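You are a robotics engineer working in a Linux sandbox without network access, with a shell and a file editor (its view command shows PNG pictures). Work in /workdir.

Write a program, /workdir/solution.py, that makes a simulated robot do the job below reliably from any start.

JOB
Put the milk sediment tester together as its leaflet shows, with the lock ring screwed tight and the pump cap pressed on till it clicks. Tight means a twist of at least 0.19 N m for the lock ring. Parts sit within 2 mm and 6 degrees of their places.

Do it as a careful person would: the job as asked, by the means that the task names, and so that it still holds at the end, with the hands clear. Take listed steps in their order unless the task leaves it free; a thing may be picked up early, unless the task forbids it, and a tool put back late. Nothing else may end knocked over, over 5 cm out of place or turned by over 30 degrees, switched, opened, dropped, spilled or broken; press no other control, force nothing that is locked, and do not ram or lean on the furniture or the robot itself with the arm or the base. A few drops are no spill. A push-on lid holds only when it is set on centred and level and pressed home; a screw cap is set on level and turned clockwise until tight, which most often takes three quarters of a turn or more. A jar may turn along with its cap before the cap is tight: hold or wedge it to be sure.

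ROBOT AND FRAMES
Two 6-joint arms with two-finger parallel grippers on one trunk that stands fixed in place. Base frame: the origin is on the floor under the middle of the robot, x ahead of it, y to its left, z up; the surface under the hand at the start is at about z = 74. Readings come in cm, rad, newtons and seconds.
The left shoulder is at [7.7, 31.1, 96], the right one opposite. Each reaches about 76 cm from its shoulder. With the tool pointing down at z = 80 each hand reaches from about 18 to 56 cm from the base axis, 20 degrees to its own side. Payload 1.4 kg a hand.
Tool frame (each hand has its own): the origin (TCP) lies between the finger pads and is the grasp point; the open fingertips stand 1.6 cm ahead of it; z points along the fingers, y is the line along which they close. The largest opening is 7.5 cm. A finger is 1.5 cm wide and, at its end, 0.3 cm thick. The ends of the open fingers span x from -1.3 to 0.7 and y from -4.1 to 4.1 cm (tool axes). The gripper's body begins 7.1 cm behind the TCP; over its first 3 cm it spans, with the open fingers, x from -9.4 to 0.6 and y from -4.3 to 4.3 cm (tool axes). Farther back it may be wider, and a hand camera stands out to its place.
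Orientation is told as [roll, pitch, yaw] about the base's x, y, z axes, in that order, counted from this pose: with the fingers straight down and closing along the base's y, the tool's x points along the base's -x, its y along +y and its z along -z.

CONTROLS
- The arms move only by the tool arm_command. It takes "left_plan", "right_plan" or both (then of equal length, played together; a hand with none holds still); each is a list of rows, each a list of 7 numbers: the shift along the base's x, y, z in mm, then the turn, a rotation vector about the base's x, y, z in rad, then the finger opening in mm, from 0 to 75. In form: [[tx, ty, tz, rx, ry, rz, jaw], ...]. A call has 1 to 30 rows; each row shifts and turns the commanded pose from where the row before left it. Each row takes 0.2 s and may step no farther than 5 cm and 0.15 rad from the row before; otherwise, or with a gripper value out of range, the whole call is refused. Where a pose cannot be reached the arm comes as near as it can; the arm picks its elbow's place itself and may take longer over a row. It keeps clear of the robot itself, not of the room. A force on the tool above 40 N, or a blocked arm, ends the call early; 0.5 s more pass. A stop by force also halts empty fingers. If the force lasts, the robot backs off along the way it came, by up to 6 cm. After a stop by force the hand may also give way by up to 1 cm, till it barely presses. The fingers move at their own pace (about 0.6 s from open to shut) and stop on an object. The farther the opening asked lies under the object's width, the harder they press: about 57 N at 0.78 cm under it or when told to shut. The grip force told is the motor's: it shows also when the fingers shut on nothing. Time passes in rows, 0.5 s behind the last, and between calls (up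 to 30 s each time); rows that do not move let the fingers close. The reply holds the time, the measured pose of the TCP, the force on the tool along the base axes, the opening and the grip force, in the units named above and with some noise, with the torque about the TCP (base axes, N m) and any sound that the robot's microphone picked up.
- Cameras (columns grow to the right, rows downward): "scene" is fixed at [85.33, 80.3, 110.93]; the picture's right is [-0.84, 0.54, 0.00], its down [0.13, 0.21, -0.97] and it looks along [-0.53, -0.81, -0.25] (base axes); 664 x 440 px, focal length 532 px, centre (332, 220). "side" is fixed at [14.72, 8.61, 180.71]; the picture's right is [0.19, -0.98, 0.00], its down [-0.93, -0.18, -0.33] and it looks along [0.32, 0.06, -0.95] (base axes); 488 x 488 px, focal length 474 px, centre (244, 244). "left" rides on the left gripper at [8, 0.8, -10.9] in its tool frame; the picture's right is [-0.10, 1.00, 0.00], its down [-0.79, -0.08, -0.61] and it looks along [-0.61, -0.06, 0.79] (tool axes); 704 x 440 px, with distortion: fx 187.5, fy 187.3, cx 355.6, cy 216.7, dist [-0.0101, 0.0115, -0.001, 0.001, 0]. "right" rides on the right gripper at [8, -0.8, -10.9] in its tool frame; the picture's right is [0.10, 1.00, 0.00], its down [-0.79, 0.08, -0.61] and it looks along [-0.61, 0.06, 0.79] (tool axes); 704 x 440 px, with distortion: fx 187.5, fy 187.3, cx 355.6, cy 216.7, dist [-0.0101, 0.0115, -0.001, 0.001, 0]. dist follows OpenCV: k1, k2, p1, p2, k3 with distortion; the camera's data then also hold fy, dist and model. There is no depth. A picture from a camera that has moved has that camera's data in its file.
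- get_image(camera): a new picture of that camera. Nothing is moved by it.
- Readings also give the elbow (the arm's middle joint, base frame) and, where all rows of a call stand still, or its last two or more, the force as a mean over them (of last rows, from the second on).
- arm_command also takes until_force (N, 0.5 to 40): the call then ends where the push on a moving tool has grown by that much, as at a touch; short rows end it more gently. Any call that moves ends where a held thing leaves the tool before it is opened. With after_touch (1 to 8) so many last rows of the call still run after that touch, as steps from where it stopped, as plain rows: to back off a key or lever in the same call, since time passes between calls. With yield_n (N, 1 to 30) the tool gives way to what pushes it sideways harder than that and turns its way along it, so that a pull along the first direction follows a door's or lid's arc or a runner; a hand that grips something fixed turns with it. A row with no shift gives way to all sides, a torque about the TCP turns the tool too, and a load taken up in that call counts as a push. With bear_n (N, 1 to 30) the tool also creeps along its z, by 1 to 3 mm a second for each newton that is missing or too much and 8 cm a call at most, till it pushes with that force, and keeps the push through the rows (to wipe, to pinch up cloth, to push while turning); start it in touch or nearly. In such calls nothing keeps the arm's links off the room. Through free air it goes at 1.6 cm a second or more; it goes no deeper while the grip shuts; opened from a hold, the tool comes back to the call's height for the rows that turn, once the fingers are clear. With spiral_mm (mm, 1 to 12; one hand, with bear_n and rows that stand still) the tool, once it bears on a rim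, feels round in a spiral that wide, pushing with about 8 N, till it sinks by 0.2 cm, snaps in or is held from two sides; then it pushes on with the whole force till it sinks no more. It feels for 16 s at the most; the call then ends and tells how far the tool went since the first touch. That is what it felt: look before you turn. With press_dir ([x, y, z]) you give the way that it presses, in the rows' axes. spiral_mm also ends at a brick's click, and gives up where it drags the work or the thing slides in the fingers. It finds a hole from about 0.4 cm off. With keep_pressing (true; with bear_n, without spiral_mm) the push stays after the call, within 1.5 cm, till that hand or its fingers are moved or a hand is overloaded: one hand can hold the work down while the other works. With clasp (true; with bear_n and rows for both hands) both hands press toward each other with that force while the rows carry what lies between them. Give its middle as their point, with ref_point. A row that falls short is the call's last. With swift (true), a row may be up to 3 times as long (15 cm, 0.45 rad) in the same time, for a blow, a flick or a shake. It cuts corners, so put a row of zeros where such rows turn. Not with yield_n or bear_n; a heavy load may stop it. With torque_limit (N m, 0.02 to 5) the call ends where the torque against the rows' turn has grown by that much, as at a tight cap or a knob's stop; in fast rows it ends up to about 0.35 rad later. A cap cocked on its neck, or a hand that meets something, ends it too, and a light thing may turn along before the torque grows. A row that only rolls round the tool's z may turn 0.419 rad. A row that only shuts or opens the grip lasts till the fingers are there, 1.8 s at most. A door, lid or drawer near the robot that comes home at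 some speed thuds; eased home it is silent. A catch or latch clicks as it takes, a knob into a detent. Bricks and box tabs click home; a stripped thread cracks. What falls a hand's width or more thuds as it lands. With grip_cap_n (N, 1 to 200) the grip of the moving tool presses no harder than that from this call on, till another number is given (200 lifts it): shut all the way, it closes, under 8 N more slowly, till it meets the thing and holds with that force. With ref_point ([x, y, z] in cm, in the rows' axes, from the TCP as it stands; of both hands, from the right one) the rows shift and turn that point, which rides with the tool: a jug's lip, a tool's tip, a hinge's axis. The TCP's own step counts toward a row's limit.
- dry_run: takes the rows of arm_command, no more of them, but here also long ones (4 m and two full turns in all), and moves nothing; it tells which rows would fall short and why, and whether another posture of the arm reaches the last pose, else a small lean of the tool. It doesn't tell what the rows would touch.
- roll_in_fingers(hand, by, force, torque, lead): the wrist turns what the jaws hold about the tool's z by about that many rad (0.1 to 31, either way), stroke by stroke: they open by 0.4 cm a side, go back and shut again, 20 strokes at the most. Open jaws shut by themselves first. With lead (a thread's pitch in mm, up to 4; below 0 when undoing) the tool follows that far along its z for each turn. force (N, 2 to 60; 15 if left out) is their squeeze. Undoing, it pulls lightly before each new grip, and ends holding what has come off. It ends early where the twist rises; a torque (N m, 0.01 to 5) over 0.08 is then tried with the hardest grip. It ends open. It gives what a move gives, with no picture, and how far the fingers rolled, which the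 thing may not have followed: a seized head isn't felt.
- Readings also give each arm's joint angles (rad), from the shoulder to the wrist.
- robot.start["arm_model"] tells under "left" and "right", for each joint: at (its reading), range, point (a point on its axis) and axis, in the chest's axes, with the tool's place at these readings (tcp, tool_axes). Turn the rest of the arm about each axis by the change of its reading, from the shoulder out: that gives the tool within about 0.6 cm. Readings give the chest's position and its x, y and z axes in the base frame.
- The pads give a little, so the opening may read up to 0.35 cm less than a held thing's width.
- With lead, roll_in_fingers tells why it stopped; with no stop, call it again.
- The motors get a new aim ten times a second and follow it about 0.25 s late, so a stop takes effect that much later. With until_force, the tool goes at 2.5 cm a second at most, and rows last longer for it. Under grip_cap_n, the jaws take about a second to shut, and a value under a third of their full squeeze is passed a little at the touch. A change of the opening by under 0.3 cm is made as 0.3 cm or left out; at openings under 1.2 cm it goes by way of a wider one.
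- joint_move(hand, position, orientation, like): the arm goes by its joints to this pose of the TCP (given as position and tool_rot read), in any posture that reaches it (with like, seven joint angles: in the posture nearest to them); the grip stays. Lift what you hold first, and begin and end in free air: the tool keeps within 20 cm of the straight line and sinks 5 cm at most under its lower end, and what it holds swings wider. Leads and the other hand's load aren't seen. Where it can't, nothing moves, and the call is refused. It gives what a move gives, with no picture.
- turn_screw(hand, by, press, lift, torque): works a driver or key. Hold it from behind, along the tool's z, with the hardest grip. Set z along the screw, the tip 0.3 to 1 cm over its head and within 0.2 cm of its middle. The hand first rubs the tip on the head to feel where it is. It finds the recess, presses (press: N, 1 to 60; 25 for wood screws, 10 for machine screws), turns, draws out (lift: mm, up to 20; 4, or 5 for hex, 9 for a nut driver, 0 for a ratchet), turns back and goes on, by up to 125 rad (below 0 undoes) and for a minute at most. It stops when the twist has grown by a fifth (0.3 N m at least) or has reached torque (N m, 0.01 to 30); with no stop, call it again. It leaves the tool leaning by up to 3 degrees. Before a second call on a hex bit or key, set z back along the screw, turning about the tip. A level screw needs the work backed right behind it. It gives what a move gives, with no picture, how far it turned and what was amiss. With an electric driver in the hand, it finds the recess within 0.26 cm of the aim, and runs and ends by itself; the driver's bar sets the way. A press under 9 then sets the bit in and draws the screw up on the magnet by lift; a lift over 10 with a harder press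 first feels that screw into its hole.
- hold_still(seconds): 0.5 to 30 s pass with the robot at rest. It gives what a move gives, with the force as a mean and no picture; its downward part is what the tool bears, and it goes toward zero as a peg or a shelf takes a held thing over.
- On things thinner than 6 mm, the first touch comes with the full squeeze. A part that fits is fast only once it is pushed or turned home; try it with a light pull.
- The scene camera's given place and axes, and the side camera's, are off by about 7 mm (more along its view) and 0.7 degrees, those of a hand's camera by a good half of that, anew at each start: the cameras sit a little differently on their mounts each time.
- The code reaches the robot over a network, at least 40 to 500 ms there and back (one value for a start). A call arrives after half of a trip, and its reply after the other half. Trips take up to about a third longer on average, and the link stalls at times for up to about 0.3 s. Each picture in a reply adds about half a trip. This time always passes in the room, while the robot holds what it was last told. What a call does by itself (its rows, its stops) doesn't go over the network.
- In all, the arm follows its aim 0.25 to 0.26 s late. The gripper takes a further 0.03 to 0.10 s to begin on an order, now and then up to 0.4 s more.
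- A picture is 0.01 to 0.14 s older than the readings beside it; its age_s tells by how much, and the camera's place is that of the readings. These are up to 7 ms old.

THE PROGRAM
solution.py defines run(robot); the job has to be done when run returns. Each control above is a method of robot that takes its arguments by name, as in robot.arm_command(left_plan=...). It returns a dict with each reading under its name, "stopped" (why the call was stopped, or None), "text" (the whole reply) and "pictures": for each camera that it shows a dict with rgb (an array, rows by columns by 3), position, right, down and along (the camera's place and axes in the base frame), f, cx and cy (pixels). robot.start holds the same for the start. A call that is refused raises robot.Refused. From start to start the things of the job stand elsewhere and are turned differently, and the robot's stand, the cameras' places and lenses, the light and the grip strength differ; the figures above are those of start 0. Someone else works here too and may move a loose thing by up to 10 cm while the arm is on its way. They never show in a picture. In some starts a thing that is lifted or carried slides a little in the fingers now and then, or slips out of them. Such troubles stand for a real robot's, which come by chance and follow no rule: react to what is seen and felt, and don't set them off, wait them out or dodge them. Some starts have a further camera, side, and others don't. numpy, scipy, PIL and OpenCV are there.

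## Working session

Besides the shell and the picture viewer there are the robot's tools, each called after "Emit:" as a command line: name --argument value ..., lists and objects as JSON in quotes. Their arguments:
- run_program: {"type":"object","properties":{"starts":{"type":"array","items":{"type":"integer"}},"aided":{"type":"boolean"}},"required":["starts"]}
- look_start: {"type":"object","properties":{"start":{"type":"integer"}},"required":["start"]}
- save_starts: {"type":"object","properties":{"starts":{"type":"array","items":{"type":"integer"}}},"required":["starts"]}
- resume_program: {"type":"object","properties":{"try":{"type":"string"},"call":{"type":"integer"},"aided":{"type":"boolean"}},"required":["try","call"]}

Start 0 reads:
time: 0.0
left_position: [26.41, 46.36, 98.1]
left_tool_rot: [0.012, -0.003, 0.002]
left_wrist_force: [0.6, -0.2, -0.6]
left_ft_torque: [-0.01, 0.0, 0.02]
left_opening: 7.51
left_finger_force: 0.1
left_joint angles: [-0.578, 0.086, 0.0, 1.731, 1.314, 1.58, -0.576]
left_elbow: [9.6, 32.31, 122.29]
right_position: [31.2, -11.88, 98.22]
right_tool_rot: [0.006, -0.001, 0.004]
right_wrist_force: [0.4, 0.2, 0.5]
right_ft_torque: [-0.02, 0.0, -0.02]
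right_opening: 7.51
right_finger_force: 0.0
right_joint angles: [0.55, 0.284, 0.0, 1.489, 1.363, 1.567, 0.546]
right_elbow: [14.0, -25.09, 121.3]
chest position: [0.01, 0.01, 96.02]
chest axes: [[1.0, -0.0002, 0.0], [0.0002, 1.0, 0.0], [0.0, 0.0, 1.0]]
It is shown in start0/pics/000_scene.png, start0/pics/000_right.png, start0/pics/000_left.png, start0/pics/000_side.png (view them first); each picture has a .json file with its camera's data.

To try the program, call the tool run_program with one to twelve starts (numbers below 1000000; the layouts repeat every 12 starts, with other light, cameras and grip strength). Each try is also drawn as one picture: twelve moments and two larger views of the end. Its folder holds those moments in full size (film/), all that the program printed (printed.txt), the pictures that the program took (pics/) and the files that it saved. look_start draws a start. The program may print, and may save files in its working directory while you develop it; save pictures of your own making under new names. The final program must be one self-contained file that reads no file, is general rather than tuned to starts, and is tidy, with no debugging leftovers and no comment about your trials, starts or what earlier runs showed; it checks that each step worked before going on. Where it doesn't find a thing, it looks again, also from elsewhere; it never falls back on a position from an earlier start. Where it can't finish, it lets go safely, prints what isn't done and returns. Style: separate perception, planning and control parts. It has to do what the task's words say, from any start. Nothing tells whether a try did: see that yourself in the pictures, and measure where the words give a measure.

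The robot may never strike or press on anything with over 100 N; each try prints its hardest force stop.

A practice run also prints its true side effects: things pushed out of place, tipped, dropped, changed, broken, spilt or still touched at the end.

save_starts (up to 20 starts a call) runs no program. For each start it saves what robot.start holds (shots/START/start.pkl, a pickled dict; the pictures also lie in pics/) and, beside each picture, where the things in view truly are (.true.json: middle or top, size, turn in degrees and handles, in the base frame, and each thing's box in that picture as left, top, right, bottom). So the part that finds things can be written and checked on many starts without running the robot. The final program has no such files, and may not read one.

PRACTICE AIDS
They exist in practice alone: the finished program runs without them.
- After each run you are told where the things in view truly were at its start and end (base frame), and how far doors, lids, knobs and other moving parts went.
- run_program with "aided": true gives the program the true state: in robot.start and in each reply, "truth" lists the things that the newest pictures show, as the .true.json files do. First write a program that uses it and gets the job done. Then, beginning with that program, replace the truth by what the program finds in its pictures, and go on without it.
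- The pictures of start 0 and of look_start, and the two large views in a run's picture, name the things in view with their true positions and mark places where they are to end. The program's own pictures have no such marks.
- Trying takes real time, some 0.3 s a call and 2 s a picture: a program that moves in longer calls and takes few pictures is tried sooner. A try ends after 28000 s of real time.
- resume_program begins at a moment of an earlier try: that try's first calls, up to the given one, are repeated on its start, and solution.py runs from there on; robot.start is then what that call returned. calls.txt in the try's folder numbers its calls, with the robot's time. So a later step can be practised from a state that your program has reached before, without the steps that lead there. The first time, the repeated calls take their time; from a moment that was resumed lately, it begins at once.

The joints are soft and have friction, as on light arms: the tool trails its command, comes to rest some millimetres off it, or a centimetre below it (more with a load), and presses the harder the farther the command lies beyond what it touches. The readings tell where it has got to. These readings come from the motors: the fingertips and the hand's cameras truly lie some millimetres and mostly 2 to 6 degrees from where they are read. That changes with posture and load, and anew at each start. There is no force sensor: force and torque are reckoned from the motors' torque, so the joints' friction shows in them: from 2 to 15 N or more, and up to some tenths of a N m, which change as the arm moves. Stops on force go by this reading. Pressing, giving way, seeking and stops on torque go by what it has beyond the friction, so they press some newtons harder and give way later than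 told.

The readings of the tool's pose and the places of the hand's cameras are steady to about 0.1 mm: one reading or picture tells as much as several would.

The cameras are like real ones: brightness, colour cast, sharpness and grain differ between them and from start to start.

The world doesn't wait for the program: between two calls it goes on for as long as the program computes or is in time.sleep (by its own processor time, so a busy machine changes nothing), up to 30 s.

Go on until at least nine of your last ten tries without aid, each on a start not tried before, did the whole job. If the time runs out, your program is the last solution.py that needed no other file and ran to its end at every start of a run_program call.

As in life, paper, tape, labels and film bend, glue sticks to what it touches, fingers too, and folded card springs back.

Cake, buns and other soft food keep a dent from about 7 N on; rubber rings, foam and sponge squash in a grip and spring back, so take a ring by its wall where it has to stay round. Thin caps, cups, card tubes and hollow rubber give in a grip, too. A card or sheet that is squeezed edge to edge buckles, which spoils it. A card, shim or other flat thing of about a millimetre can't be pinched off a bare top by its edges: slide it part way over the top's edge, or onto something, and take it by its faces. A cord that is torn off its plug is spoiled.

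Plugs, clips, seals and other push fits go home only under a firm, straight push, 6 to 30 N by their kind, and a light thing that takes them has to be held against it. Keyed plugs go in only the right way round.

```bash
cd /workdir; ls -laR . | head -50; cat start0/pics/*.json; nproc; free -g; python3 -V; pip list 2>/dev/null
```

```text
.:
total 16
drwxr-xr-x  4 agent agent 4096 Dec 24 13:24 .
drwxr-xr-x 22 root  root  4096 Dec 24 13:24 ..
drwxr-xr-x  2 agent agent 4096 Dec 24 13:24 pics
drwxr-xr-x  3 agent agent 4096 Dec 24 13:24 start0

./pics:
total 8
drwxr-xr-x 2 agent agent 4096 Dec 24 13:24 .
drwxr-xr-x 4 agent agent 4096 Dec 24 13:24 ..

./start0:
total 12
drwxr-xr-x 3 agent agent 4096 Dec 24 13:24 .
drwxr-xr-x 4 agent agent 4096 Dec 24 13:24 ..
drwxr-xr-x 2 agent agent 4096 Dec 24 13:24 pics

./start0/pics:
total 1696
drwxr-xr-x 2 agent agent   4096 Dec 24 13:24 .
drwxr-xr-x 3 agent agent   4096 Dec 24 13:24 ..
-rw-r--r-- 1 agent agent    272 Jan  1  1970 000_left.json
-rw-r--r-- 1 agent agent 452608 Jan  1  1970 000_left.png
-rw-r--r-- 1 agent agent    270 Jan  1  1970 000_right.json
-rw-r--r-- 1 agent agent 417589 Jan  1  1970 000_right.png
-rw-r--r-- 1 agent agent    195 Jan  1  1970 000_scene.json
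-rw-r--r-- 1 agent agent 417675 Jan  1  1970 000_scene.png
-rw-r--r-- 1 agent agent    193 Jan  1  1970 000_side.json
-rw-r--r-- 1 agent agent 420338 Jan  1  1970 000_side.png
{"position": [18.37, 47.02, 109.03], "right": [0.0958, 0.9953, 0.0122], "down": [0.7851, -0.083, 0.6138], "along": [0.612, -0.0493, -0.7893], "f": 187.5, "cx": 355.6, "cy": 216.7, "fy": 187.3, "dist": [-0.0101, 0.0115, -0.001, 0.001, 0], "model": "radial", "age_s": 0.037}{"position": [23.21, -12.75, 109.21], "right": [-0.1, 0.995, 0.0034], "down": [0.7858, 0.0769, 0.6138], "along": [0.6104, 0.0641, -0.7895], "f": 187.5, "cx": 355.6, "cy": 216.7, "fy": 187.3, "dist": [-0.0101, 0.0115, -0.001, 0.001, 0], "model": "radial", "age_s": 0.041}{"position": [85.33, 80.3, 110.93], "right": [-0.8394, 0.5434, 0.0], "down": [0.1334, 0.2061, -0.9694], "along": [-0.5268, -0.8137, -0.2456], "f": 532.5, "cx": 332.0, "cy": 220.0, "age_s": 0.088}{"position": [14.72, 8.61, 180.71], "right": [0.1923, -0.9813, 0.0], "down": [-0.928, -0.1819, -0.3251], "along": [0.319, 0.0625, -0.9457], "f": 474.4, "cx": 244.0, "cy": 244.0, "age_s": 0.121}2
               total        used        free      shared  buff/cache   available
Mem:               3           0           3           0           0           3
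Swap:              0           0           0
Python 3.13.15
```

View /workdir/start0/pics/000_scene.png

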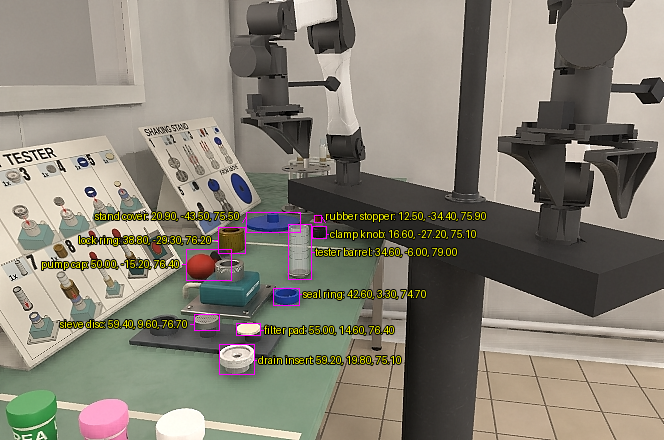

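View /workdir/start0/pics/000_right.png

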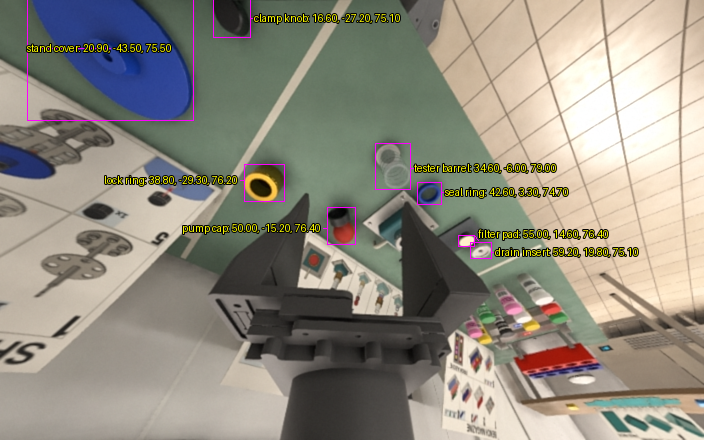

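View /workdir/start0/pics/000_left.png

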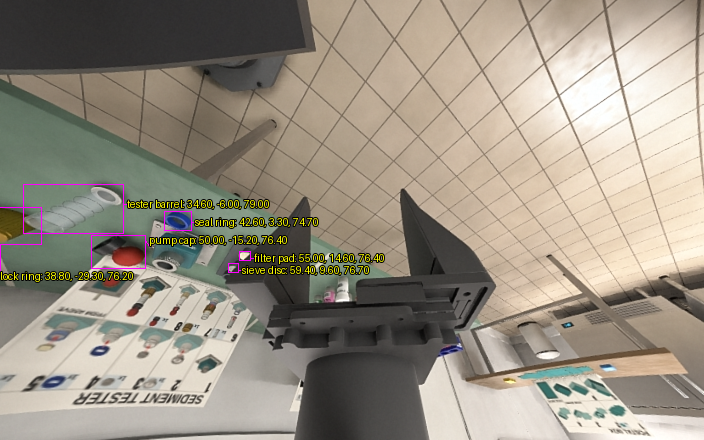

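View /workdir/start0/pics/000_side.png

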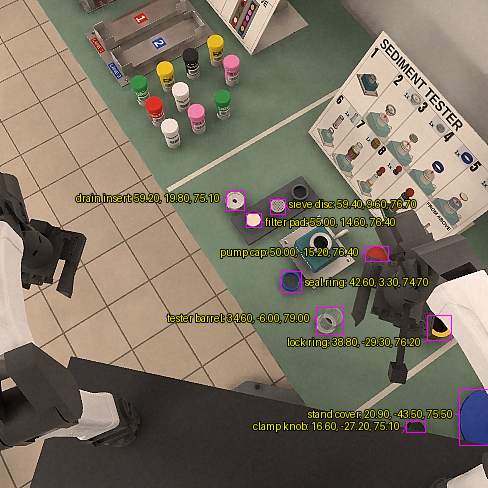

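Emit:
save_starts --starts '[0,1,2,3,4,5,6,7,8,9,10,11,12,13,14,15,16,17,18,19]'

```text
shots/0: start.pkl, pics/000_scene.true.json, pics/000_right.true.json, pics/000_left.true.json, pics/000_side.true.json
shots/1: start.pkl, pics/000_scene.true.json, pics/000_right.true.json, pics/000_left.true.json, pics/000_side.true.json
shots/2: start.pkl, pics/000_scene.true.json, pics/000_right.true.json, pics/000_left.true.json, pics/000_side.true.json
shots/3: start.pkl, pics/000_scene.true.json, pics/000_right.true.json, pics/000_left.true.json, pics/000_side.true.json
shots/4: start.pkl, pics/000_scene.true.json, pics/000_right.true.json, pics/000_left.true.json, pics/000_side.true.json
shots/5: start.pkl, pics/000_scene.true.json, pics/000_right.true.json, pics/000_left.true.json, pics/000_side.true.json
shots/6: start.pkl, pics/000_scene.true.json, pics/000_right.true.json, pics/000_left.true.json, pics/000_side.true.json
shots/7: start.pkl, pics/000_scene.true.json, pics/000_right.true.json, pics/000_left.true.json, pics/000_side.true.json
shots/8: start.pkl, pics/000_scene.true.json, pics/000_right.true.json, pics/000_left.true.json, pics/000_side.true.json
shots/9: start.pkl, pics/000_scene.true.json, pics/000_right.true.json, pics/000_left.true.json, pics/000_side.true.json
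shots/10: start.pkl, pics/000_scene.true.json, pics/000_right.true.json, pics/000_left.true.json, pics/000_side.true.json
shots/11: start.pkl, pics/000_scene.true.json, pics/000_right.true.json, pics/000_left.true.json, pics/000_side.true.json
shots/12: start.pkl, pics/000_scene.true.json, pics/000_right.true.json, pics/000_left.true.json, pics/000_side.true.json
shots/13: start.pkl, pics/000_scene.true.json, pics/000_right.true.json, pics/000_left.true.json, pics/000_side.true.json
shots/14: start.pkl, pics/000_scene.true.json, pics/000_right.true.json, pics/000_left.true.json, pics/000_side.true.json
shots/15: start.pkl, pics/000_scene.true.json, pics/000_right.true.json, pics/000_left.true.json, pics/000_side.true.json
shots/16: start.pkl, pics/000_scene.true.json, pics/000_right.true.json, pics/000_left.true.json, pics/000_side.true.json
shots/17: start.pkl, pics/000_scene.true.json, pics/000_right.true.json, pics/000_left.true.json, pics/000_side.true.json
shots/18: start.pkl, pics/000_scene.true.json, pics/000_right.true.json, pics/000_left.true.json, pics/000_side.true.json
shots/19: start.pkl, pics/000_scene.true.json, pics/000_right.true.json, pics/000_left.true.json, pics/000_side.true.json
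```

```bash
cd /workdir; ls -R shots | head -60; python3 -c "
import numpy, scipy, cv2, PIL; print(numpy.__version__, scipy.__version__, cv2.__version__, PIL.__version__)"; which gcc g++; python3 -c "import matplotlib"; python3 -c "import torch"; python3 -c "import sklearn"; python3 -c "import skimage"
```

```text
shots:
0
1
10
11
12
13
14
15
16
17
18
19
2
3
4
5
6
7
8
9

shots/0:
pics
start.pkl

shots/0/pics:
000_left.json
000_left.png
000_left.true.json
000_right.json
000_right.png
000_right.true.json
000_scene.json
000_scene.png
000_scene.true.json
000_side.json
000_side.png
000_side.true.json

shots/1:
pics
start.pkl

shots/1/pics:
000_left.json
000_left.png
000_left.true.json
000_right.json
000_right.png
000_right.true.json
000_scene.json
000_scene.png
000_scene.true.json
000_side.json
000_side.png
000_side.true.json

shots/10:
pics
2.3.5 1.16.1 4.12.0 12.3.0which: no gcc in (/usr/local/sbin:/usr/local/bin:/usr/sbin:/usr/bin:/sbin:/bin)
which: no g++ in (/usr/local/sbin:/usr/local/bin:/usr/sbin:/usr/bin:/sbin:/bin)
Traceback (most recent call last):
  File "<string>", line 1, in <module>
    import matplotlib
ModuleNotFoundError: No module named 'matplotlib'
Traceback (most recent call last):
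  File "<string>", line 1, in <module>
    import torch
ModuleNotFoundError: No module named 'torch'
Traceback (most recent call last):
  File "<string>", line 1, in <module>
    import sklearn
ModuleNotFoundError: No module named 'sklearn'
Traceback (most recent call last):
  File "<string>", line 1, in <module>
    import skimage
ModuleNotFoundError: No module named 'skimage'
```

```bash
cd /workdir; cat shots/0/pics/000_side.true.json; echo; cat shots/0/pics/000_scene.true.json; echo; python3 -c "
import pickle
s=pickle.load(open('shots/0/start.pkl','rb'))
for k,v in s.items():
    if k=='pictures':
        for c,p in v.items(): print(c,{a:(b if a!='rgb' else b.shape) for a,b in p.items()})
    else: print(k,':',v)
"
```

```text
{"time_s": 0.0, "things": [{"name": "drain insert", "centre": [59.2, 19.8, 75.1], "size": [4.5, 4.5, 2.3], "yaw": -151.0, "tilt": 0, "foot_top_z": [74.0, 76.3], "box": [226, 191, 244, 210]}, {"name": "sieve disc", "centre": [59.4, 9.6, 76.7], "size": [3.5, 3.5, 1.0], "yaw": -125.0, "tilt": 0, "foot_top_z": [76.2, 77.2], "box": [270, 199, 285, 214]}, {"name": "seal ring", "centre": [42.6, 3.3, 74.7], "size": [4.5, 4.5, 1.4], "yaw": -149.0, "tilt": 0, "foot_top_z": [74.0, 75.4], "box": [281, 271, 301, 292]}, {"name": "filter pad", "centre": [55.0, 14.6, 76.4], "size": [3.4, 3.4, 0.4], "yaw": -140.0, "tilt": 0, "foot_top_z": [76.2, 76.6], "box": [246, 213, 261, 227]}, {"name": "tester barrel", "centre": [34.6, -6.0, 79.0], "size": [4.5, 4.5, 10.0], "yaw": -52.0, "tilt": 0, "foot_top_z": [74.0, 84.0], "box": [316, 307, 343, 334]}, {"name": "lock ring", "centre": [38.8, -29.3, 76.2], "size": [5.8, 5.8, 4.5], "yaw": -174.0, "tilt": 0, "foot_top_z": [74.0, 78.5], "box": [427, 315, 451, 340]}, {"name": "pump cap", "centre": [50.0, -15.2, 76.4], "size":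 [4.9, 4.9, 8.1], "yaw": -169.0, "tilt": 89, "foot_top_z": [73.9, 78.9], "box": [365, 246, 388, 261]}, {"name": "clamp knob", "centre": [16.6, -27.2, 75.1], "size": [3.2, 3.2, 2.3], "yaw": -135.0, "tilt": 0, "foot_top_z": [74.0, 76.3], "box": [406, 421, 425, 432]}, {"name": "rubber stopper", "centre": [12.5, -34.4, 75.9], "size": [2.0, 2.0, 2.6], "yaw": -135.0, "tilt": 0, "foot_top_z": [74.6, 77.2]}, {"name": "stand cover", "centre": [20.9, -43.5, 75.5], "size": [14.5, 14.4, 3.0], "yaw": -135.0, "tilt": 0, "foot_top_z": [74.0, 77.0], "box": [459, 389, 488, 445]}]}
{"time_s": 0.0, "things": [{"name": "drain insert", "centre": [59.2, 19.8, 75.1], "size": [4.5, 4.5, 2.3], "yaw": -151.0, "tilt": 0, "foot_top_z": [74.0, 76.3], "box": [219, 344, 254, 374]}, {"name": "sieve disc", "centre": [59.4, 9.6, 76.7], "size": [3.5, 3.5, 1.0], "yaw": -125.0, "tilt": 0, "foot_top_z": [76.2, 77.2], "box": [194, 314, 219, 330]}, {"name": "seal ring", "centre": [42.6, 3.3, 74.7], "size": [4.5, 4.5, 1.4], "yaw": -149.0, "tilt": 0, "foot_top_z": [74.0, 75.4], "box": [273, 288, 299, 305]}, {"name": "filter pad", "centre": [55.0, 14.6, 76.4], "size": [3.4, 3.4, 0.4], "yaw": -140.0, "tilt": 0, "foot_top_z": [76.2, 76.6], "box": [236, 323, 260, 335]}, {"name": "tester barrel", "centre": [34.6, -6.0, 79.0], "size": [4.5, 4.5, 10.0], "yaw": -52.0, "tilt": 0, "foot_top_z": [74.0, 84.0], "box": [288, 224, 311, 279]}, {"name": "lock ring", "centre": [38.8, -29.3, 76.2], "size": [5.8, 5.8, 4.5], "yaw": -174.0, "tilt": 0, "foot_top_z": [74.0, 78.5], "box": [218, 227, 245, 253]}, {"name": "pump cap", "centre": [50.0, -15.2, 76.4], "size": [4.9, 4.9, 8.1], "yaw": -169.0, "tilt": 89, "foot_top_z": [73.9, 78.9], "box": [186, 249, 231, 280]}, {"name": "clamp knob", "centre": [16.6, -27.2, 75.1], "size": [3.2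, 3.2, 2.3], "yaw": -135.0, "tilt": 0, "foot_top_z": [74.0, 76.3], "box": [312, 226, 326, 238]}, {"name": "rubber stopper", "centre": [12.5, -34.4, 75.9], "size": [2.0, 2.0, 2.6], "yaw": -135.0, "tilt": 0, "foot_top_z": [74.6, 77.2], "box": [314, 215, 321, 222]}, {"name": "stand cover", "centre": [20.9, -43.5, 75.5], "size": [14.5, 14.4, 3.0], "yaw": -135.0, "tilt": 0, "foot_top_z": [74.0, 77.0], "box": [246, 212, 300, 232]}]}
stopped : None
text : time: 0.0
left_position: [26.41, 46.36, 98.1]
left_tool_rot: [0.012, -0.003, 0.002]
left_wrist_force: [0.6, -0.2, -0.6]
left_ft_torque: [-0.01, 0.0, 0.02]
left_opening: 7.51
left_finger_force: 0.1
left_joint angles: [-0.578, 0.086, 0.0, 1.731, 1.314, 1.58, -0.576]
left_elbow: [9.6, 32.31, 122.29]
right_position: [31.2, -11.88, 98.22]
right_tool_rot: [0.006, -0.001, 0.004]
right_wrist_force: [0.4, 0.2, 0.5]
right_ft_torque: [-0.02, 0.0, -0.02]
right_opening: 7.51
right_finger_force: 0.0
right_joint angles: [0.55, 0.284, 0.0, 1.489, 1.363, 1.567, 0.546]
right_elbow: [14.0, -25.09, 121.3]
chest position: [0.01, 0.01, 96.02]
chest axes: [[1.0, -0.0002, 0.0], [0.0002, 1.0, 0.0], [0.0, 0.0, 1.0]]
time : 0.0
left_position : [26.41, 46.36, 98.1]
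left_tool_rot : [0.012, -0.003, 0.002]
left_wrist_force : [0.6, -0.2, -0.6]
left_ft_torque : [-0.01, 0.0, 0.02]
left_opening : 7.51
left_finger_force : 0.1
left_joint angles : [-0.578, 0.086, 0.0, 1.731, 1.314, 1.58, -0.576]
left_elbow : [9.6, 32.31, 122.29]
right_position : [31.2, -11.88, 98.22]
right_tool_rot : [0.006, -0.001, 0.004]
right_wrist_force : [0.4, 0.2, 0.5]
right_ft_torque : [-0.02, 0.0, -0.02]
right_opening : 7.51
right_finger_force : 0.0
right_joint angles : [0.55, 0.284, 0.0, 1.489, 1.363, 1.567, 0.546]
right_elbow : [14.0, -25.09, 121.3]
chest position : [0.01, 0.01, 96.02]
chest axes : [[1.0, -0.0002, 0.0], [0.0002, 1.0, 0.0], [0.0, 0.0, 1.0]]
scene {'position': array([ 85.33,  80.3 , 110.93]), 'right': array([-0.8394,  0.5434,  0.    ]), 'down': array([ 0.1334,  0.2061, -0.9694]), 'along': array([-0.5268, -0.8137, -0.2456]), 'f': 532.5, 'cx': 332.0, 'cy': 220.0, 'age_s': 0.088, 'rgb': (440, 664, 3)}
right {'position': array([ 23.21, -12.75, 109.21]), 'right': array([-0.1   ,  0.995 ,  0.0034]), 'down': array([0.7858, 0.0769, 0.6138]), 'along': array([ 0.6104,  0.0641, -0.7895]), 'f': 187.5, 'cx': 355.6, 'cy': 216.7, 'fy': 187.3, 'dist': array([-0.0101,  0.0115, -0.001 ,  0.001 ,  0.    ]), 'model': 'radial', 'age_s': 0.041, 'rgb': (440, 704, 3)}
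left {'position': array([ 18.37,  47.02, 109.03]), 'right': array([0.0958, 0.9953, 0.0122]), 'down': array([ 0.7851, -0.083 ,  0.6138]), 'along': array([ 0.612 , -0.0493, -0.7893]), 'f': 187.5, 'cx': 355.6, 'cy': 216.7, 'fy': 187.3, 'dist': array([-0.0101,  0.0115, -0.001 ,  0.001 ,  0.    ]), 'model': 'radial', 'age_s': 0.037, 'rgb': (440, 704, 3)}
side {'position': array([ 14.72,   8.61, 180.71]), 'right': array([ 0.1923, -0.9813,  0.    ]), 'down': array([-0.928 , -0.1819, -0.3251]), 'along': array([ 0.319 ,  0.0625, -0.9457]), 'f': 474.4, 'cx': 244.0, 'cy': 244.0, 'age_s': 0.121, 'rgb': (488, 488, 3)}
arm_model : {'left': {'at': [-0.5784, 0.08604, 0.0, 1.73137, 1.31441, 1.5797, -0.57648], 'range': [[-2.58309, 3.01942], [-1.53589, 2.05949], [0.0, 0.0], [0.03491, 3.05433], [-1.53589, 1.53589], [0.03491, 3.10669], [-2.05949, 2.05949]], 'point': [[6.0, 30.0, -4.09], [7.68, 31.09, 0.0], [7.68, 31.09, 0.0], [9.58, 32.33, 26.3], [30.7, 46.12, 26.14], [34.06, 48.32, 18.78], [30.77, 46.21, 15.21]], 'axis': [[0.0, 0.0, -1.0], [-0.5467, 0.8374, 0.0], [0.0, 0.0, 0.0], [-0.5467, 0.8374, 0.0], [-0.5467, 0.8374, 0.0], [0.8373, 0.5466, 0.0098], [-0.0034, -0.0127, 0.9999]], 'slides': [False, False, False, False, False, False, False], 'tcp': [26.41, 46.36, 2.1], 'tool_axes': [[-1.0, -0.0019, -0.0034], [-0.0019, 0.9999, 0.0127], [0.0034, 0.0127, -0.9999]]}, 'right': {'at': [0.54908, 0.28431, 0.0, 1.48964, 1.3638, 1.568, 0.54611], 'range': [[-2.58309, 3.01942], [-1.53589, 2.05949], [0.0, 0.0], [0.03491, 3.05433], [-1.53589, 1.53589], [0.03491, 3.10669], [-2.05949, 2.05949]], 'point': [[6.0, -30.0, -4.09], [7.7, -28.95, 0.0], [7.7, -28.95, 0.0], [14.02, -25.09, 25.34], [35.53, -11.93, 26.27], [38.92, -9.86, 18.89], [35.56, -11.91, 15.34]], 'axis': [[0.0, 0.0, 1.0], [-0.5219, 0.853, 0.0],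 [0.0, 0.0, 0.0], [-0.5219, 0.853, 0.0], [-0.5219, 0.853, 0.0], [-0.853, -0.5219, -0.0038], [0.0018, 0.0044, -1.0]], 'slides': [False, False, False, False, False, False, False], 'tcp': [31.18, -11.86, 2.23], 'tool_axes': [[-1.0, -0.0029, -0.0018], [-0.0029, 1.0, 0.0044], [0.0018, 0.0044, -1.0]]}}
```

```bash
cd /workdir; python3 -c "
import pickle,json,glob
for i in range(20):
    s=pickle.load(open(f'shots/{i}/start.pkl','rb'))
    print(i, s['left_position'], s['right_position'], list(s['pictures']), s['pictures']['scene']['position'], s['pictures']['scene']['along'], s['pictures']['scene']['f'], s['pictures']['scene']['rgb'].shape, s['pictures']['side']['position'],s['pictures']['side']['f'],s['pictures']['side']['rgb'].shape)
"
```

```text
0 [26.41, 46.36, 98.1] [31.2, -11.88, 98.22] ['scene', 'right', 'left', 'side'] [ 85.33  80.3  110.93] [-0.5268 -0.8137 -0.2456] 532.5 (440, 664, 3) [ 14.72   8.61 180.71] 474.4 (488, 488, 3)
1 [29.19, 41.88, 98.06] [22.56, -50.39, 98.19] ['scene', 'right', 'left', 'side'] [ 36.43 -99.81 108.86] [ 0.1527  0.9662 -0.2078] 604.4 (440, 664, 3) [ 27.77  -6.02 188.82] 478.9 (488, 488, 3)
2 [29.0, 41.97, 98.1] [32.29, -22.65, 98.25] ['scene', 'right', 'left', 'side'] [  13.32 -114.49  132.85] [ 0.2525  0.8953 -0.3671] 604.4 (440, 664, 3) [ -3.32  28.14 208.71] 670.4 (488, 488, 3)
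3 [28.6, 43.24, 98.17] [23.57, -49.13, 98.09] ['scene', 'right', 'left', 'side'] [ 15.31 122.87 116.87] [ 0.2528 -0.9462 -0.2019] 604.4 (440, 664, 3) [ 11.51   2.47 182.93] 366.0 (488, 488, 3)
4 [27.41, 44.39, 98.07] [33.42, -20.99, 98.24] ['scene', 'right', 'left', 'side'] [  8.58  83.08 106.61] [ 0.3646 -0.915  -0.1729] 604.4 (440, 664, 3) [ 27.62   0.6  181.36] 402.8 (488, 488, 3)
5 [29.59, 40.31, 97.9] [34.74, -27.11, 98.25] ['scene', 'right', 'left', 'side'] [ 12.18 -79.92 108.87] [ 0.4873  0.8424 -0.2298] 604.4 (440, 664, 3) [ 18.82   7.85 177.38] 435.5 (488, 488, 3)
6 [29.71, 40.1, 98.34] [31.92, -29.48, 98.23] ['scene', 'right', 'left', 'side'] [ 17.51 -86.48 109.71] [ 0.3005  0.9246 -0.2342] 604.4 (440, 664, 3) [  7.57  10.17 180.19] 461.2 (488, 488, 3)
7 [28.9, 41.94, 98.08] [31.88, -23.27, 98.23] ['scene', 'right', 'left', 'side'] [ 41.66 -85.97 118.01] [ 0.0273  0.9344 -0.3552] 548.2 (440, 664, 3) [ 49.68   0.76 186.22] 470.5 (488, 488, 3)
8 [30.69, 13.35, 98.21] [25.42, -47.16, 98.07] ['scene', 'right', 'left', 'side'] [ 32.19  63.31 118.17] [ 0.1392 -0.9066 -0.3983] 525.3 (440, 664, 3) [ 26.64 -20.68 172.97] 484.8 (488, 488, 3)
9 [28.49, 42.9, 98.36] [29.29, -16.12, 98.27] ['scene', 'right', 'left', 'side'] [  36.95 -105.8   130.48] [ 0.0639  0.9287 -0.3652] 604.4 (440, 664, 3) [ 20.93  28.14 173.14] 527.4 (488, 488, 3)
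10 [27.18, 19.38, 103.15] [26.78, -5.46, 98.21] ['scene', 'right', 'left', 'side'] [ -3.94 -68.55 111.13] [ 0.5332  0.81   -0.2441] 587.1 (440, 664, 3) [ 62.46 -18.64 174.25] 473.5 (488, 488, 3)
11 [31.41, 10.97, 98.23] [33.62, -20.6, 98.24] ['scene', 'right', 'left', 'side'] [ 28.11  77.73 116.19] [ 0.1487 -0.9373 -0.3151] 604.4 (440, 664, 3) [ 25.28 -13.43 176.95] 485.8 (488, 488, 3)
12 [26.41, 46.35, 98.13] [26.35, -46.51, 98.15] ['scene', 'right', 'left', 'side'] [ 48.7   90.06 121.19] [ 0.0572 -0.9393 -0.3382] 604.4 (440, 664, 3) [ 18.06  37.39 179.97] 559.4 (488, 488, 3)
13 [29.15, 41.85, 98.07] [22.42, -49.91, 98.24] ['scene', 'right', 'left', 'side'] [  49.17 -100.5   107.36] [-0.0446  0.9809 -0.1893] 604.4 (440, 664, 3) [ 14.    -8.02 184.42] 379.2 (488, 488, 3)
14 [29.08, 42.01, 98.1] [35.34, -25.42, 98.22] ['scene', 'right', 'left', 'side'] [ 33.94 -87.74 106.72] [ 0.07    0.9758 -0.2071] 597.5 (440, 664, 3) [ 19.45  17.84 180.64] 510.1 (488, 488, 3)
15 [28.39, 42.96, 98.13] [32.57, -22.24, 98.24] ['scene', 'right', 'left', 'side'] [ 48.06  91.24 108.83] [ 0.0442 -0.9773 -0.2073] 604.4 (440, 664, 3) [ 27.45  48.23 207.39] 670.4 (488, 488, 3)
16 [27.46, 44.42, 98.08] [33.24, -21.29, 98.23] ['scene', 'right', 'left', 'side'] [-22.35 -97.9  125.82] [ 0.556   0.7654 -0.3239] 604.4 (440, 664, 3) [ 29.17  21.46 179.54] 587.6 (488, 488, 3)
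17 [29.67, 40.32, 97.93] [32.77, -30.18, 98.22] ['scene', 'right', 'left', 'side'] [ 21.04 -83.44 106.18] [ 0.3577  0.9128 -0.1973] 604.4 (440, 664, 3) [ 22.86  -6.02 178.62] 388.4 (488, 488, 3)
18 [29.67, 40.09, 98.36] [31.41, -23.91, 98.23] ['scene', 'right', 'left', 'side'] [ 19.68 -81.87 127.22] [ 0.2582  0.8303 -0.494 ] 604.4 (440, 664, 3) [ 51.92  10.47 183.92] 670.4 (488, 488, 3)
19 [29.09, 42.1, 98.02] [30.36, -25.16, 103.27] ['scene', 'right', 'left', 'side'] [ 41.74 -81.43 130.83] [ 0.021   0.8571 -0.5148] 558.2 (440, 664, 3) [ 11.21  18.88 180.09] 549.3 (488, 488, 3)
```

```bash
cd /workdir; mkdir -p w; cat > w/mont.py <<'E'
import sys,cv2,numpy as np
def mont(files,cols,out,scale=1.0,labels=None):
    ims=[cv2.imread(f) if isinstance(f,str) else f for f in files]
    if scale!=1: ims=[cv2.resize(i,None,fx=scale,fy=scale,interpolation=cv2.INTER_CUBIC if scale>1 else cv2.INTER_AREA) for i in ims]
    h=max(i.shape[0] for i in ims);w=max(i.shape[1] for i in ims)
    rows=(len(ims)+cols-1)//cols
    M=np.zeros((rows*h,cols*w,3),np.uint8)
    for k,i in enumerate(ims):
        r,c=divmod(k,cols);M[r*h:r*h+i.shape[0],c*w:c*w+i.shape[1]]=i
        if labels: cv2.putText(M,str(labels[k]),(c*w+4,r*h+16),0,0.5,(0,0,255),1)
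    cv2.imwrite(out,M)
E
python3 -c "
import sys; sys.path.insert(0,'w')
from mont import *
mont([f'shots/{i}/pics/000_side.png' for i in range(12)],4,'w/side.png',1,list(range(12)))
mont([f'shots/{i}/pics/000_scene.png' for i in range(12)],3,'w/scene.png',1,list(range(12)))
import json
for i in range(12):
    T={}
    for c in ['scene','side','left','right']:
        for t in json.load(open(f'shots/{i}/pics/000_{c}.true.json'))['things']: T[t['name']]=t
    print('---',i)
    for n,t in T.items():
        if n in ['drain insert','sieve disc','seal ring','filter pad','tester barrel','lock ring','pump cap'] or i<3: print('  ',n,t['centre'],t['size'],t['yaw'],t['tilt'],t['foot_top_z'],{k:v for k,v in t.items() if k not in ['name','centre','size','yaw','tilt','foot_top_z','box']})
"
```

```text
--- 0
   drain insert [59.2, 19.8, 75.1] [4.5, 4.5, 2.3] -151.0 0 [74.0, 76.3] {}
   sieve disc [59.4, 9.6, 76.7] [3.5, 3.5, 1.0] -125.0 0 [76.2, 77.2] {}
   seal ring [42.6, 3.3, 74.7] [4.5, 4.5, 1.4] -149.0 0 [74.0, 75.4] {}
   filter pad [55.0, 14.6, 76.4] [3.4, 3.4, 0.4] -140.0 0 [76.2, 76.6] {}
   tester barrel [34.6, -6.0, 79.0] [4.5, 4.5, 10.0] -52.0 0 [74.0, 84.0] {}
   lock ring [38.8, -29.3, 76.2] [5.8, 5.8, 4.5] -174.0 0 [74.0, 78.5] {}
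   pump cap [50.0, -15.2, 76.4] [4.9, 4.9, 8.1] -169.0 89 [73.9, 78.9] {}
   clamp knob [16.6, -27.2, 75.1] [3.2, 3.2, 2.3] -135.0 0 [74.0, 76.3] {}
   rubber stopper [12.5, -34.4, 75.9] [2.0, 2.0, 2.6] -135.0 0 [74.6, 77.2] {}
   stand cover [20.9, -43.5, 75.5] [14.5, 14.4, 3.0] -135.0 0 [74.0, 77.0] {}
--- 1
   drain insert [59.1, -1.9, 75.1] [4.5, 4.5, 2.3] -39.0 0 [74.0, 76.3] {}
   sieve disc [47.6, 3.7, 76.1] [3.5, 3.5, 1.0] -89.0 31 [74.6, 77.5] {}
   seal ring [52.9, 21.4, 74.7] [4.5, 4.5, 1.4] 105.0 0 [74.0, 75.4] {}
   filter pad [43.5, 3.3, 76.4] [3.4, 3.4, 0.4] -90.0 0 [76.2, 76.6] {}
   tester barrel [49.5, -38.9, 79.0] [4.5, 4.5, 10.0] -114.0 0 [74.0, 84.0] {}
   lock ring [38.6, -16.5, 76.2] [5.8, 5.8, 4.5] 27.0 0 [74.0, 78.5] {}
   pump cap [51.9, -27.7, 76.4] [4.9, 4.9, 8.1] -38.0 89 [73.9, 78.9] {}
   test sample [46.5, 33.5, 78.0] [4.1, 4.1, 8.0] -90.0 0 [74.0, 82.0] {}
   rubber stopper [43.0, -60.5, 75.9] [2.0, 2.0, 2.6] -90.0 0 [74.6, 77.2] {}
--- 2
   drain insert [39.5, 20.2, 75.1] [4.5, 4.5, 2.3] 50.0 0 [74.0, 76.3] {}
   sieve disc [51.7, 9.2, 76.4] [3.5, 3.5, 1.0] -86.0 49 [74.5, 78.2] {}
   seal ring [58.5, -15.0, 74.7] [4.5, 4.5, 1.4] 59.0 0 [74.0, 75.4] {}
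   filter pad [43.0, 9.0, 76.4] [3.4, 3.4, 0.4] -90.0 0 [76.2, 76.6] {}
   tester barrel [40.0, -34.9, 79.0] [4.5, 4.5, 10.0] -14.0 0 [74.0, 84.0] {}
   lock ring [49.2, -28.5, 76.2] [5.8, 5.8, 4.5] -124.0 0 [74.0, 78.5] {}
   pump cap [42.0, -12.7, 76.4] [4.9, 4.9, 8.1] -128.0 89 [73.9, 78.9] {}
   test sample [54.0, 53.5, 78.0] [4.1, 4.1, 8.0] -90.0 0 [74.0, 82.0] {}
   clamp knob [46.0, -47.5, 75.1] [3.2, 3.2, 2.3] -90.0 0 [74.0, 76.3] {}
--- 3
   drain insert [52.8, -18.9, 75.1] [4.5, 4.5, 2.3] -74.0 0 [74.0, 76.3] {}
   sieve disc [54.4, 8.6, 76.7] [3.5, 3.5, 1.0] -86.0 0 [76.2, 77.2] {}
   seal ring [55.0, 19.7, 74.7] [4.5, 4.5, 1.4] -30.0 0 [74.0, 75.4] {}
   filter pad [49.1, 9.1, 76.4] [3.4, 3.4, 0.4] -86.0 0 [76.2, 76.6] {}
   tester barrel [43.0, -13.4, 79.0] [4.5, 4.5, 10.0] -11.0 0 [74.0, 84.0] {}
   lock ring [42.9, -33.4, 76.2] [5.8, 5.8, 4.5] 9.0 0 [74.0, 78.5] {}
   pump cap [62.0, -24.2, 76.4] [4.9, 4.9, 8.1] -130.0 89 [73.9, 78.9] {}
--- 4
   drain insert [47.5, 17.7, 75.1] [4.5, 4.5, 2.3] 166.0 0 [74.0, 76.3] {}
   sieve disc [50.2, 4.2, 76.7] [3.5, 3.5, 1.0] -97.0 0 [76.2, 77.2] {}
   seal ring [41.1, -5.5, 74.7] [4.5, 4.5, 1.4] -24.0 0 [74.0, 75.4] {}
   filter pad [43.0, 4.0, 76.4] [3.4, 3.4, 0.4] -90.0 0 [76.2, 76.6] {}
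   tester barrel [43.6, -15.8, 79.0] [4.5, 4.5, 10.0] 2.0 0 [74.0, 84.0] {}
   lock ring [49.7, -35.6, 76.2] [5.8, 5.8, 4.5] -146.0 0 [74.0, 78.5] {}
   pump cap [62.6, -6.9, 76.4] [4.9, 4.9, 8.1] 169.0 89 [73.9, 78.9] {}
--- 5
   drain insert [61.4, -13.3, 75.1] [4.5, 4.5, 2.3] 22.0 0 [74.0, 76.3] {}
   sieve disc [50.4, 4.3, 76.7] [3.5, 3.5, 1.0] -92.0 0 [76.2, 77.2] {}
   seal ring [53.7, 13.7, 74.7] [4.5, 4.5, 1.4] 133.0 0 [74.0, 75.4] {}
   filter pad [42.8, 4.2, 76.4] [3.4, 3.4, 0.4] -89.0 0 [76.2, 76.6] {}
   tester barrel [54.9, -35.5, 79.0] [4.5, 4.5, 10.0] -140.0 0 [74.0, 84.0] {}
   lock ring [39.8, -15.3, 76.2] [5.8, 5.8, 4.5] 7.0 0 [74.0, 78.5] {}
   pump cap [44.7, -28.2, 76.4] [4.9, 4.9, 8.1] 99.0 89 [73.9, 78.9] {}
--- 6
   drain insert [52.3, 13.5, 75.1] [4.5, 4.5, 2.3] -99.0 0 [74.0, 76.3] {}
   sieve disc [45.1, -0.7, 76.7] [3.5, 3.5, 1.0] -91.0 0 [76.2, 77.2] {}
   seal ring [55.6, -14.2, 74.7] [4.5, 4.5, 1.4] -24.0 0 [74.0, 75.4] {}
   filter pad [38.0, -1.0, 76.4] [3.4, 3.4, 0.4] -90.0 0 [76.2, 76.6] {}
   tester barrel [36.3, -21.2, 79.0] [4.5, 4.5, 10.0] -103.0 0 [74.0, 84.0] {}
   lock ring [32.2, -13.2, 76.2] [5.8, 5.8, 4.5] 24.0 0 [74.0, 78.5] {}
   pump cap [45.3, -30.8, 76.4] [4.9, 4.9, 8.1] -64.0 89 [73.9, 78.9] {}
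--- 7
   drain insert [54.2, 19.1, 75.1] [4.5, 4.5, 2.3] -3.0 0 [74.0, 76.3] {}
   sieve disc [50.7, 4.2, 76.7] [3.5, 3.5, 1.0] -88.0 0 [76.2, 77.2] {}
   seal ring [40.9, -7.3, 74.7] [4.5, 4.5, 1.4] -163.0 0 [74.0, 75.4] {}
   filter pad [43.0, 4.0, 76.4] [3.4, 3.4, 0.4] -90.0 0 [76.2, 76.6] {}
   tester barrel [36.4, -18.1, 79.0] [4.5, 4.5, 10.0] 41.0 0 [74.0, 84.0] {}
   lock ring [62.0, -4.0, 76.2] [5.8, 5.8, 4.5] 150.0 0 [74.0, 78.5] {}
   pump cap [52.3, -30.8, 76.4] [4.9, 4.9, 8.1] 1.0 89 [73.9, 78.9] {}
--- 8
   drain insert [46.4, 14.6, 75.1] [4.5, 4.5, 2.3] -170.0 0 [74.0, 76.3] {}
   sieve disc [57.5, 8.6, 76.0] [3.5, 3.5, 1.0] -93.0 29 [74.6, 77.5] {}
   seal ring [53.9, 15.4, 74.7] [4.5, 4.5, 1.4] 147.0 0 [74.0, 75.4] {}
   filter pad [48.0, 9.0, 76.4] [3.4, 3.4, 0.4] -90.0 0 [76.2, 76.6] {}
   tester barrel [47.4, -5.1, 79.0] [4.5, 4.5, 10.0] 106.0 0 [74.0, 84.0] {}
   lock ring [46.3, -13.9, 76.2] [5.8, 5.8, 4.5] -82.0 0 [74.0, 78.5] {}
   pump cap [45.8, -31.1, 76.4] [4.9, 4.9, 8.1] 130.0 89 [73.9, 78.9] {}
--- 9
   drain insert [36.9, -2.2, 75.1] [4.5, 4.5, 2.3] -60.0 0 [74.0, 76.3] {}
   sieve disc [49.4, 14.1, 76.7] [3.5, 3.5, 1.0] -89.0 0 [76.2, 77.2] {}
   seal ring [61.4, -5.9, 74.7] [4.5, 4.5, 1.4] 1.0 0 [74.0, 75.4] {}
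   filter pad [43.1, 14.2, 76.4] [3.4, 3.4, 0.4] -96.0 0 [76.2, 76.6] {}
   tester barrel [52.6, -10.0, 79.0] [4.5, 4.5, 10.0] -137.0 0 [74.0, 84.0] {}
   lock ring [42.5, -12.0, 76.2] [5.8, 5.8, 4.5] -120.0 0 [74.0, 78.5] {}
   pump cap [48.6, -22.3, 76.4] [4.9, 4.9, 8.1] -105.0 89 [73.9, 78.9] {}
--- 10
   drain insert [32.7, 7.0, 75.1] [4.5, 4.5, 2.3] -16.0 0 [74.0, 76.3] {}
   sieve disc [48.3, 13.7, 76.4] [3.5, 3.5, 1.0] -85.0 49 [74.5, 78.3] {}
   seal ring [42.6, 31.8, 74.7] [4.5, 4.5, 1.4] -100.0 0 [74.0, 75.4] {}
   filter pad [43.0, 14.0, 76.4] [3.4, 3.4, 0.4] -90.0 0 [76.2, 76.6] {}
   tester barrel [62.8, 13.9, 79.0] [4.5, 4.5, 10.0] 79.0 0 [74.0, 84.0] {}
   lock ring [56.4, -24.2, 76.2] [5.8, 5.8, 4.5] -19.0 0 [74.0, 78.5] {}
   pump cap [39.4, -19.6, 76.4] [4.9, 4.9, 8.1] -70.0 89 [73.9, 78.9] {}
--- 11
   drain insert [44.4, -13.7, 75.1] [4.5, 4.5, 2.3] -4.0 0 [74.0, 76.3] {}
   sieve disc [48.3, 4.4, 76.4] [3.5, 3.5, 1.0] -99.0 48 [74.5, 78.2] {}
   seal ring [45.6, 16.2, 74.7] [4.5, 4.5, 1.4] -143.0 0 [74.0, 75.4] {}
   filter pad [43.0, 4.0, 76.4] [3.4, 3.4, 0.4] -90.0 0 [76.2, 76.6] {}
   tester barrel [32.7, -16.6, 79.0] [4.5, 4.5, 10.0] -69.0 0 [74.0, 84.0] {}
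   lock ring [64.5, 0.3, 76.2] [5.8, 5.8, 4.5] -144.0 0 [74.0, 78.5] {}
   pump cap [60.5, -15.4, 76.4] [4.9, 4.9, 8.1] -94.0 89 [73.9, 78.9] {}
```

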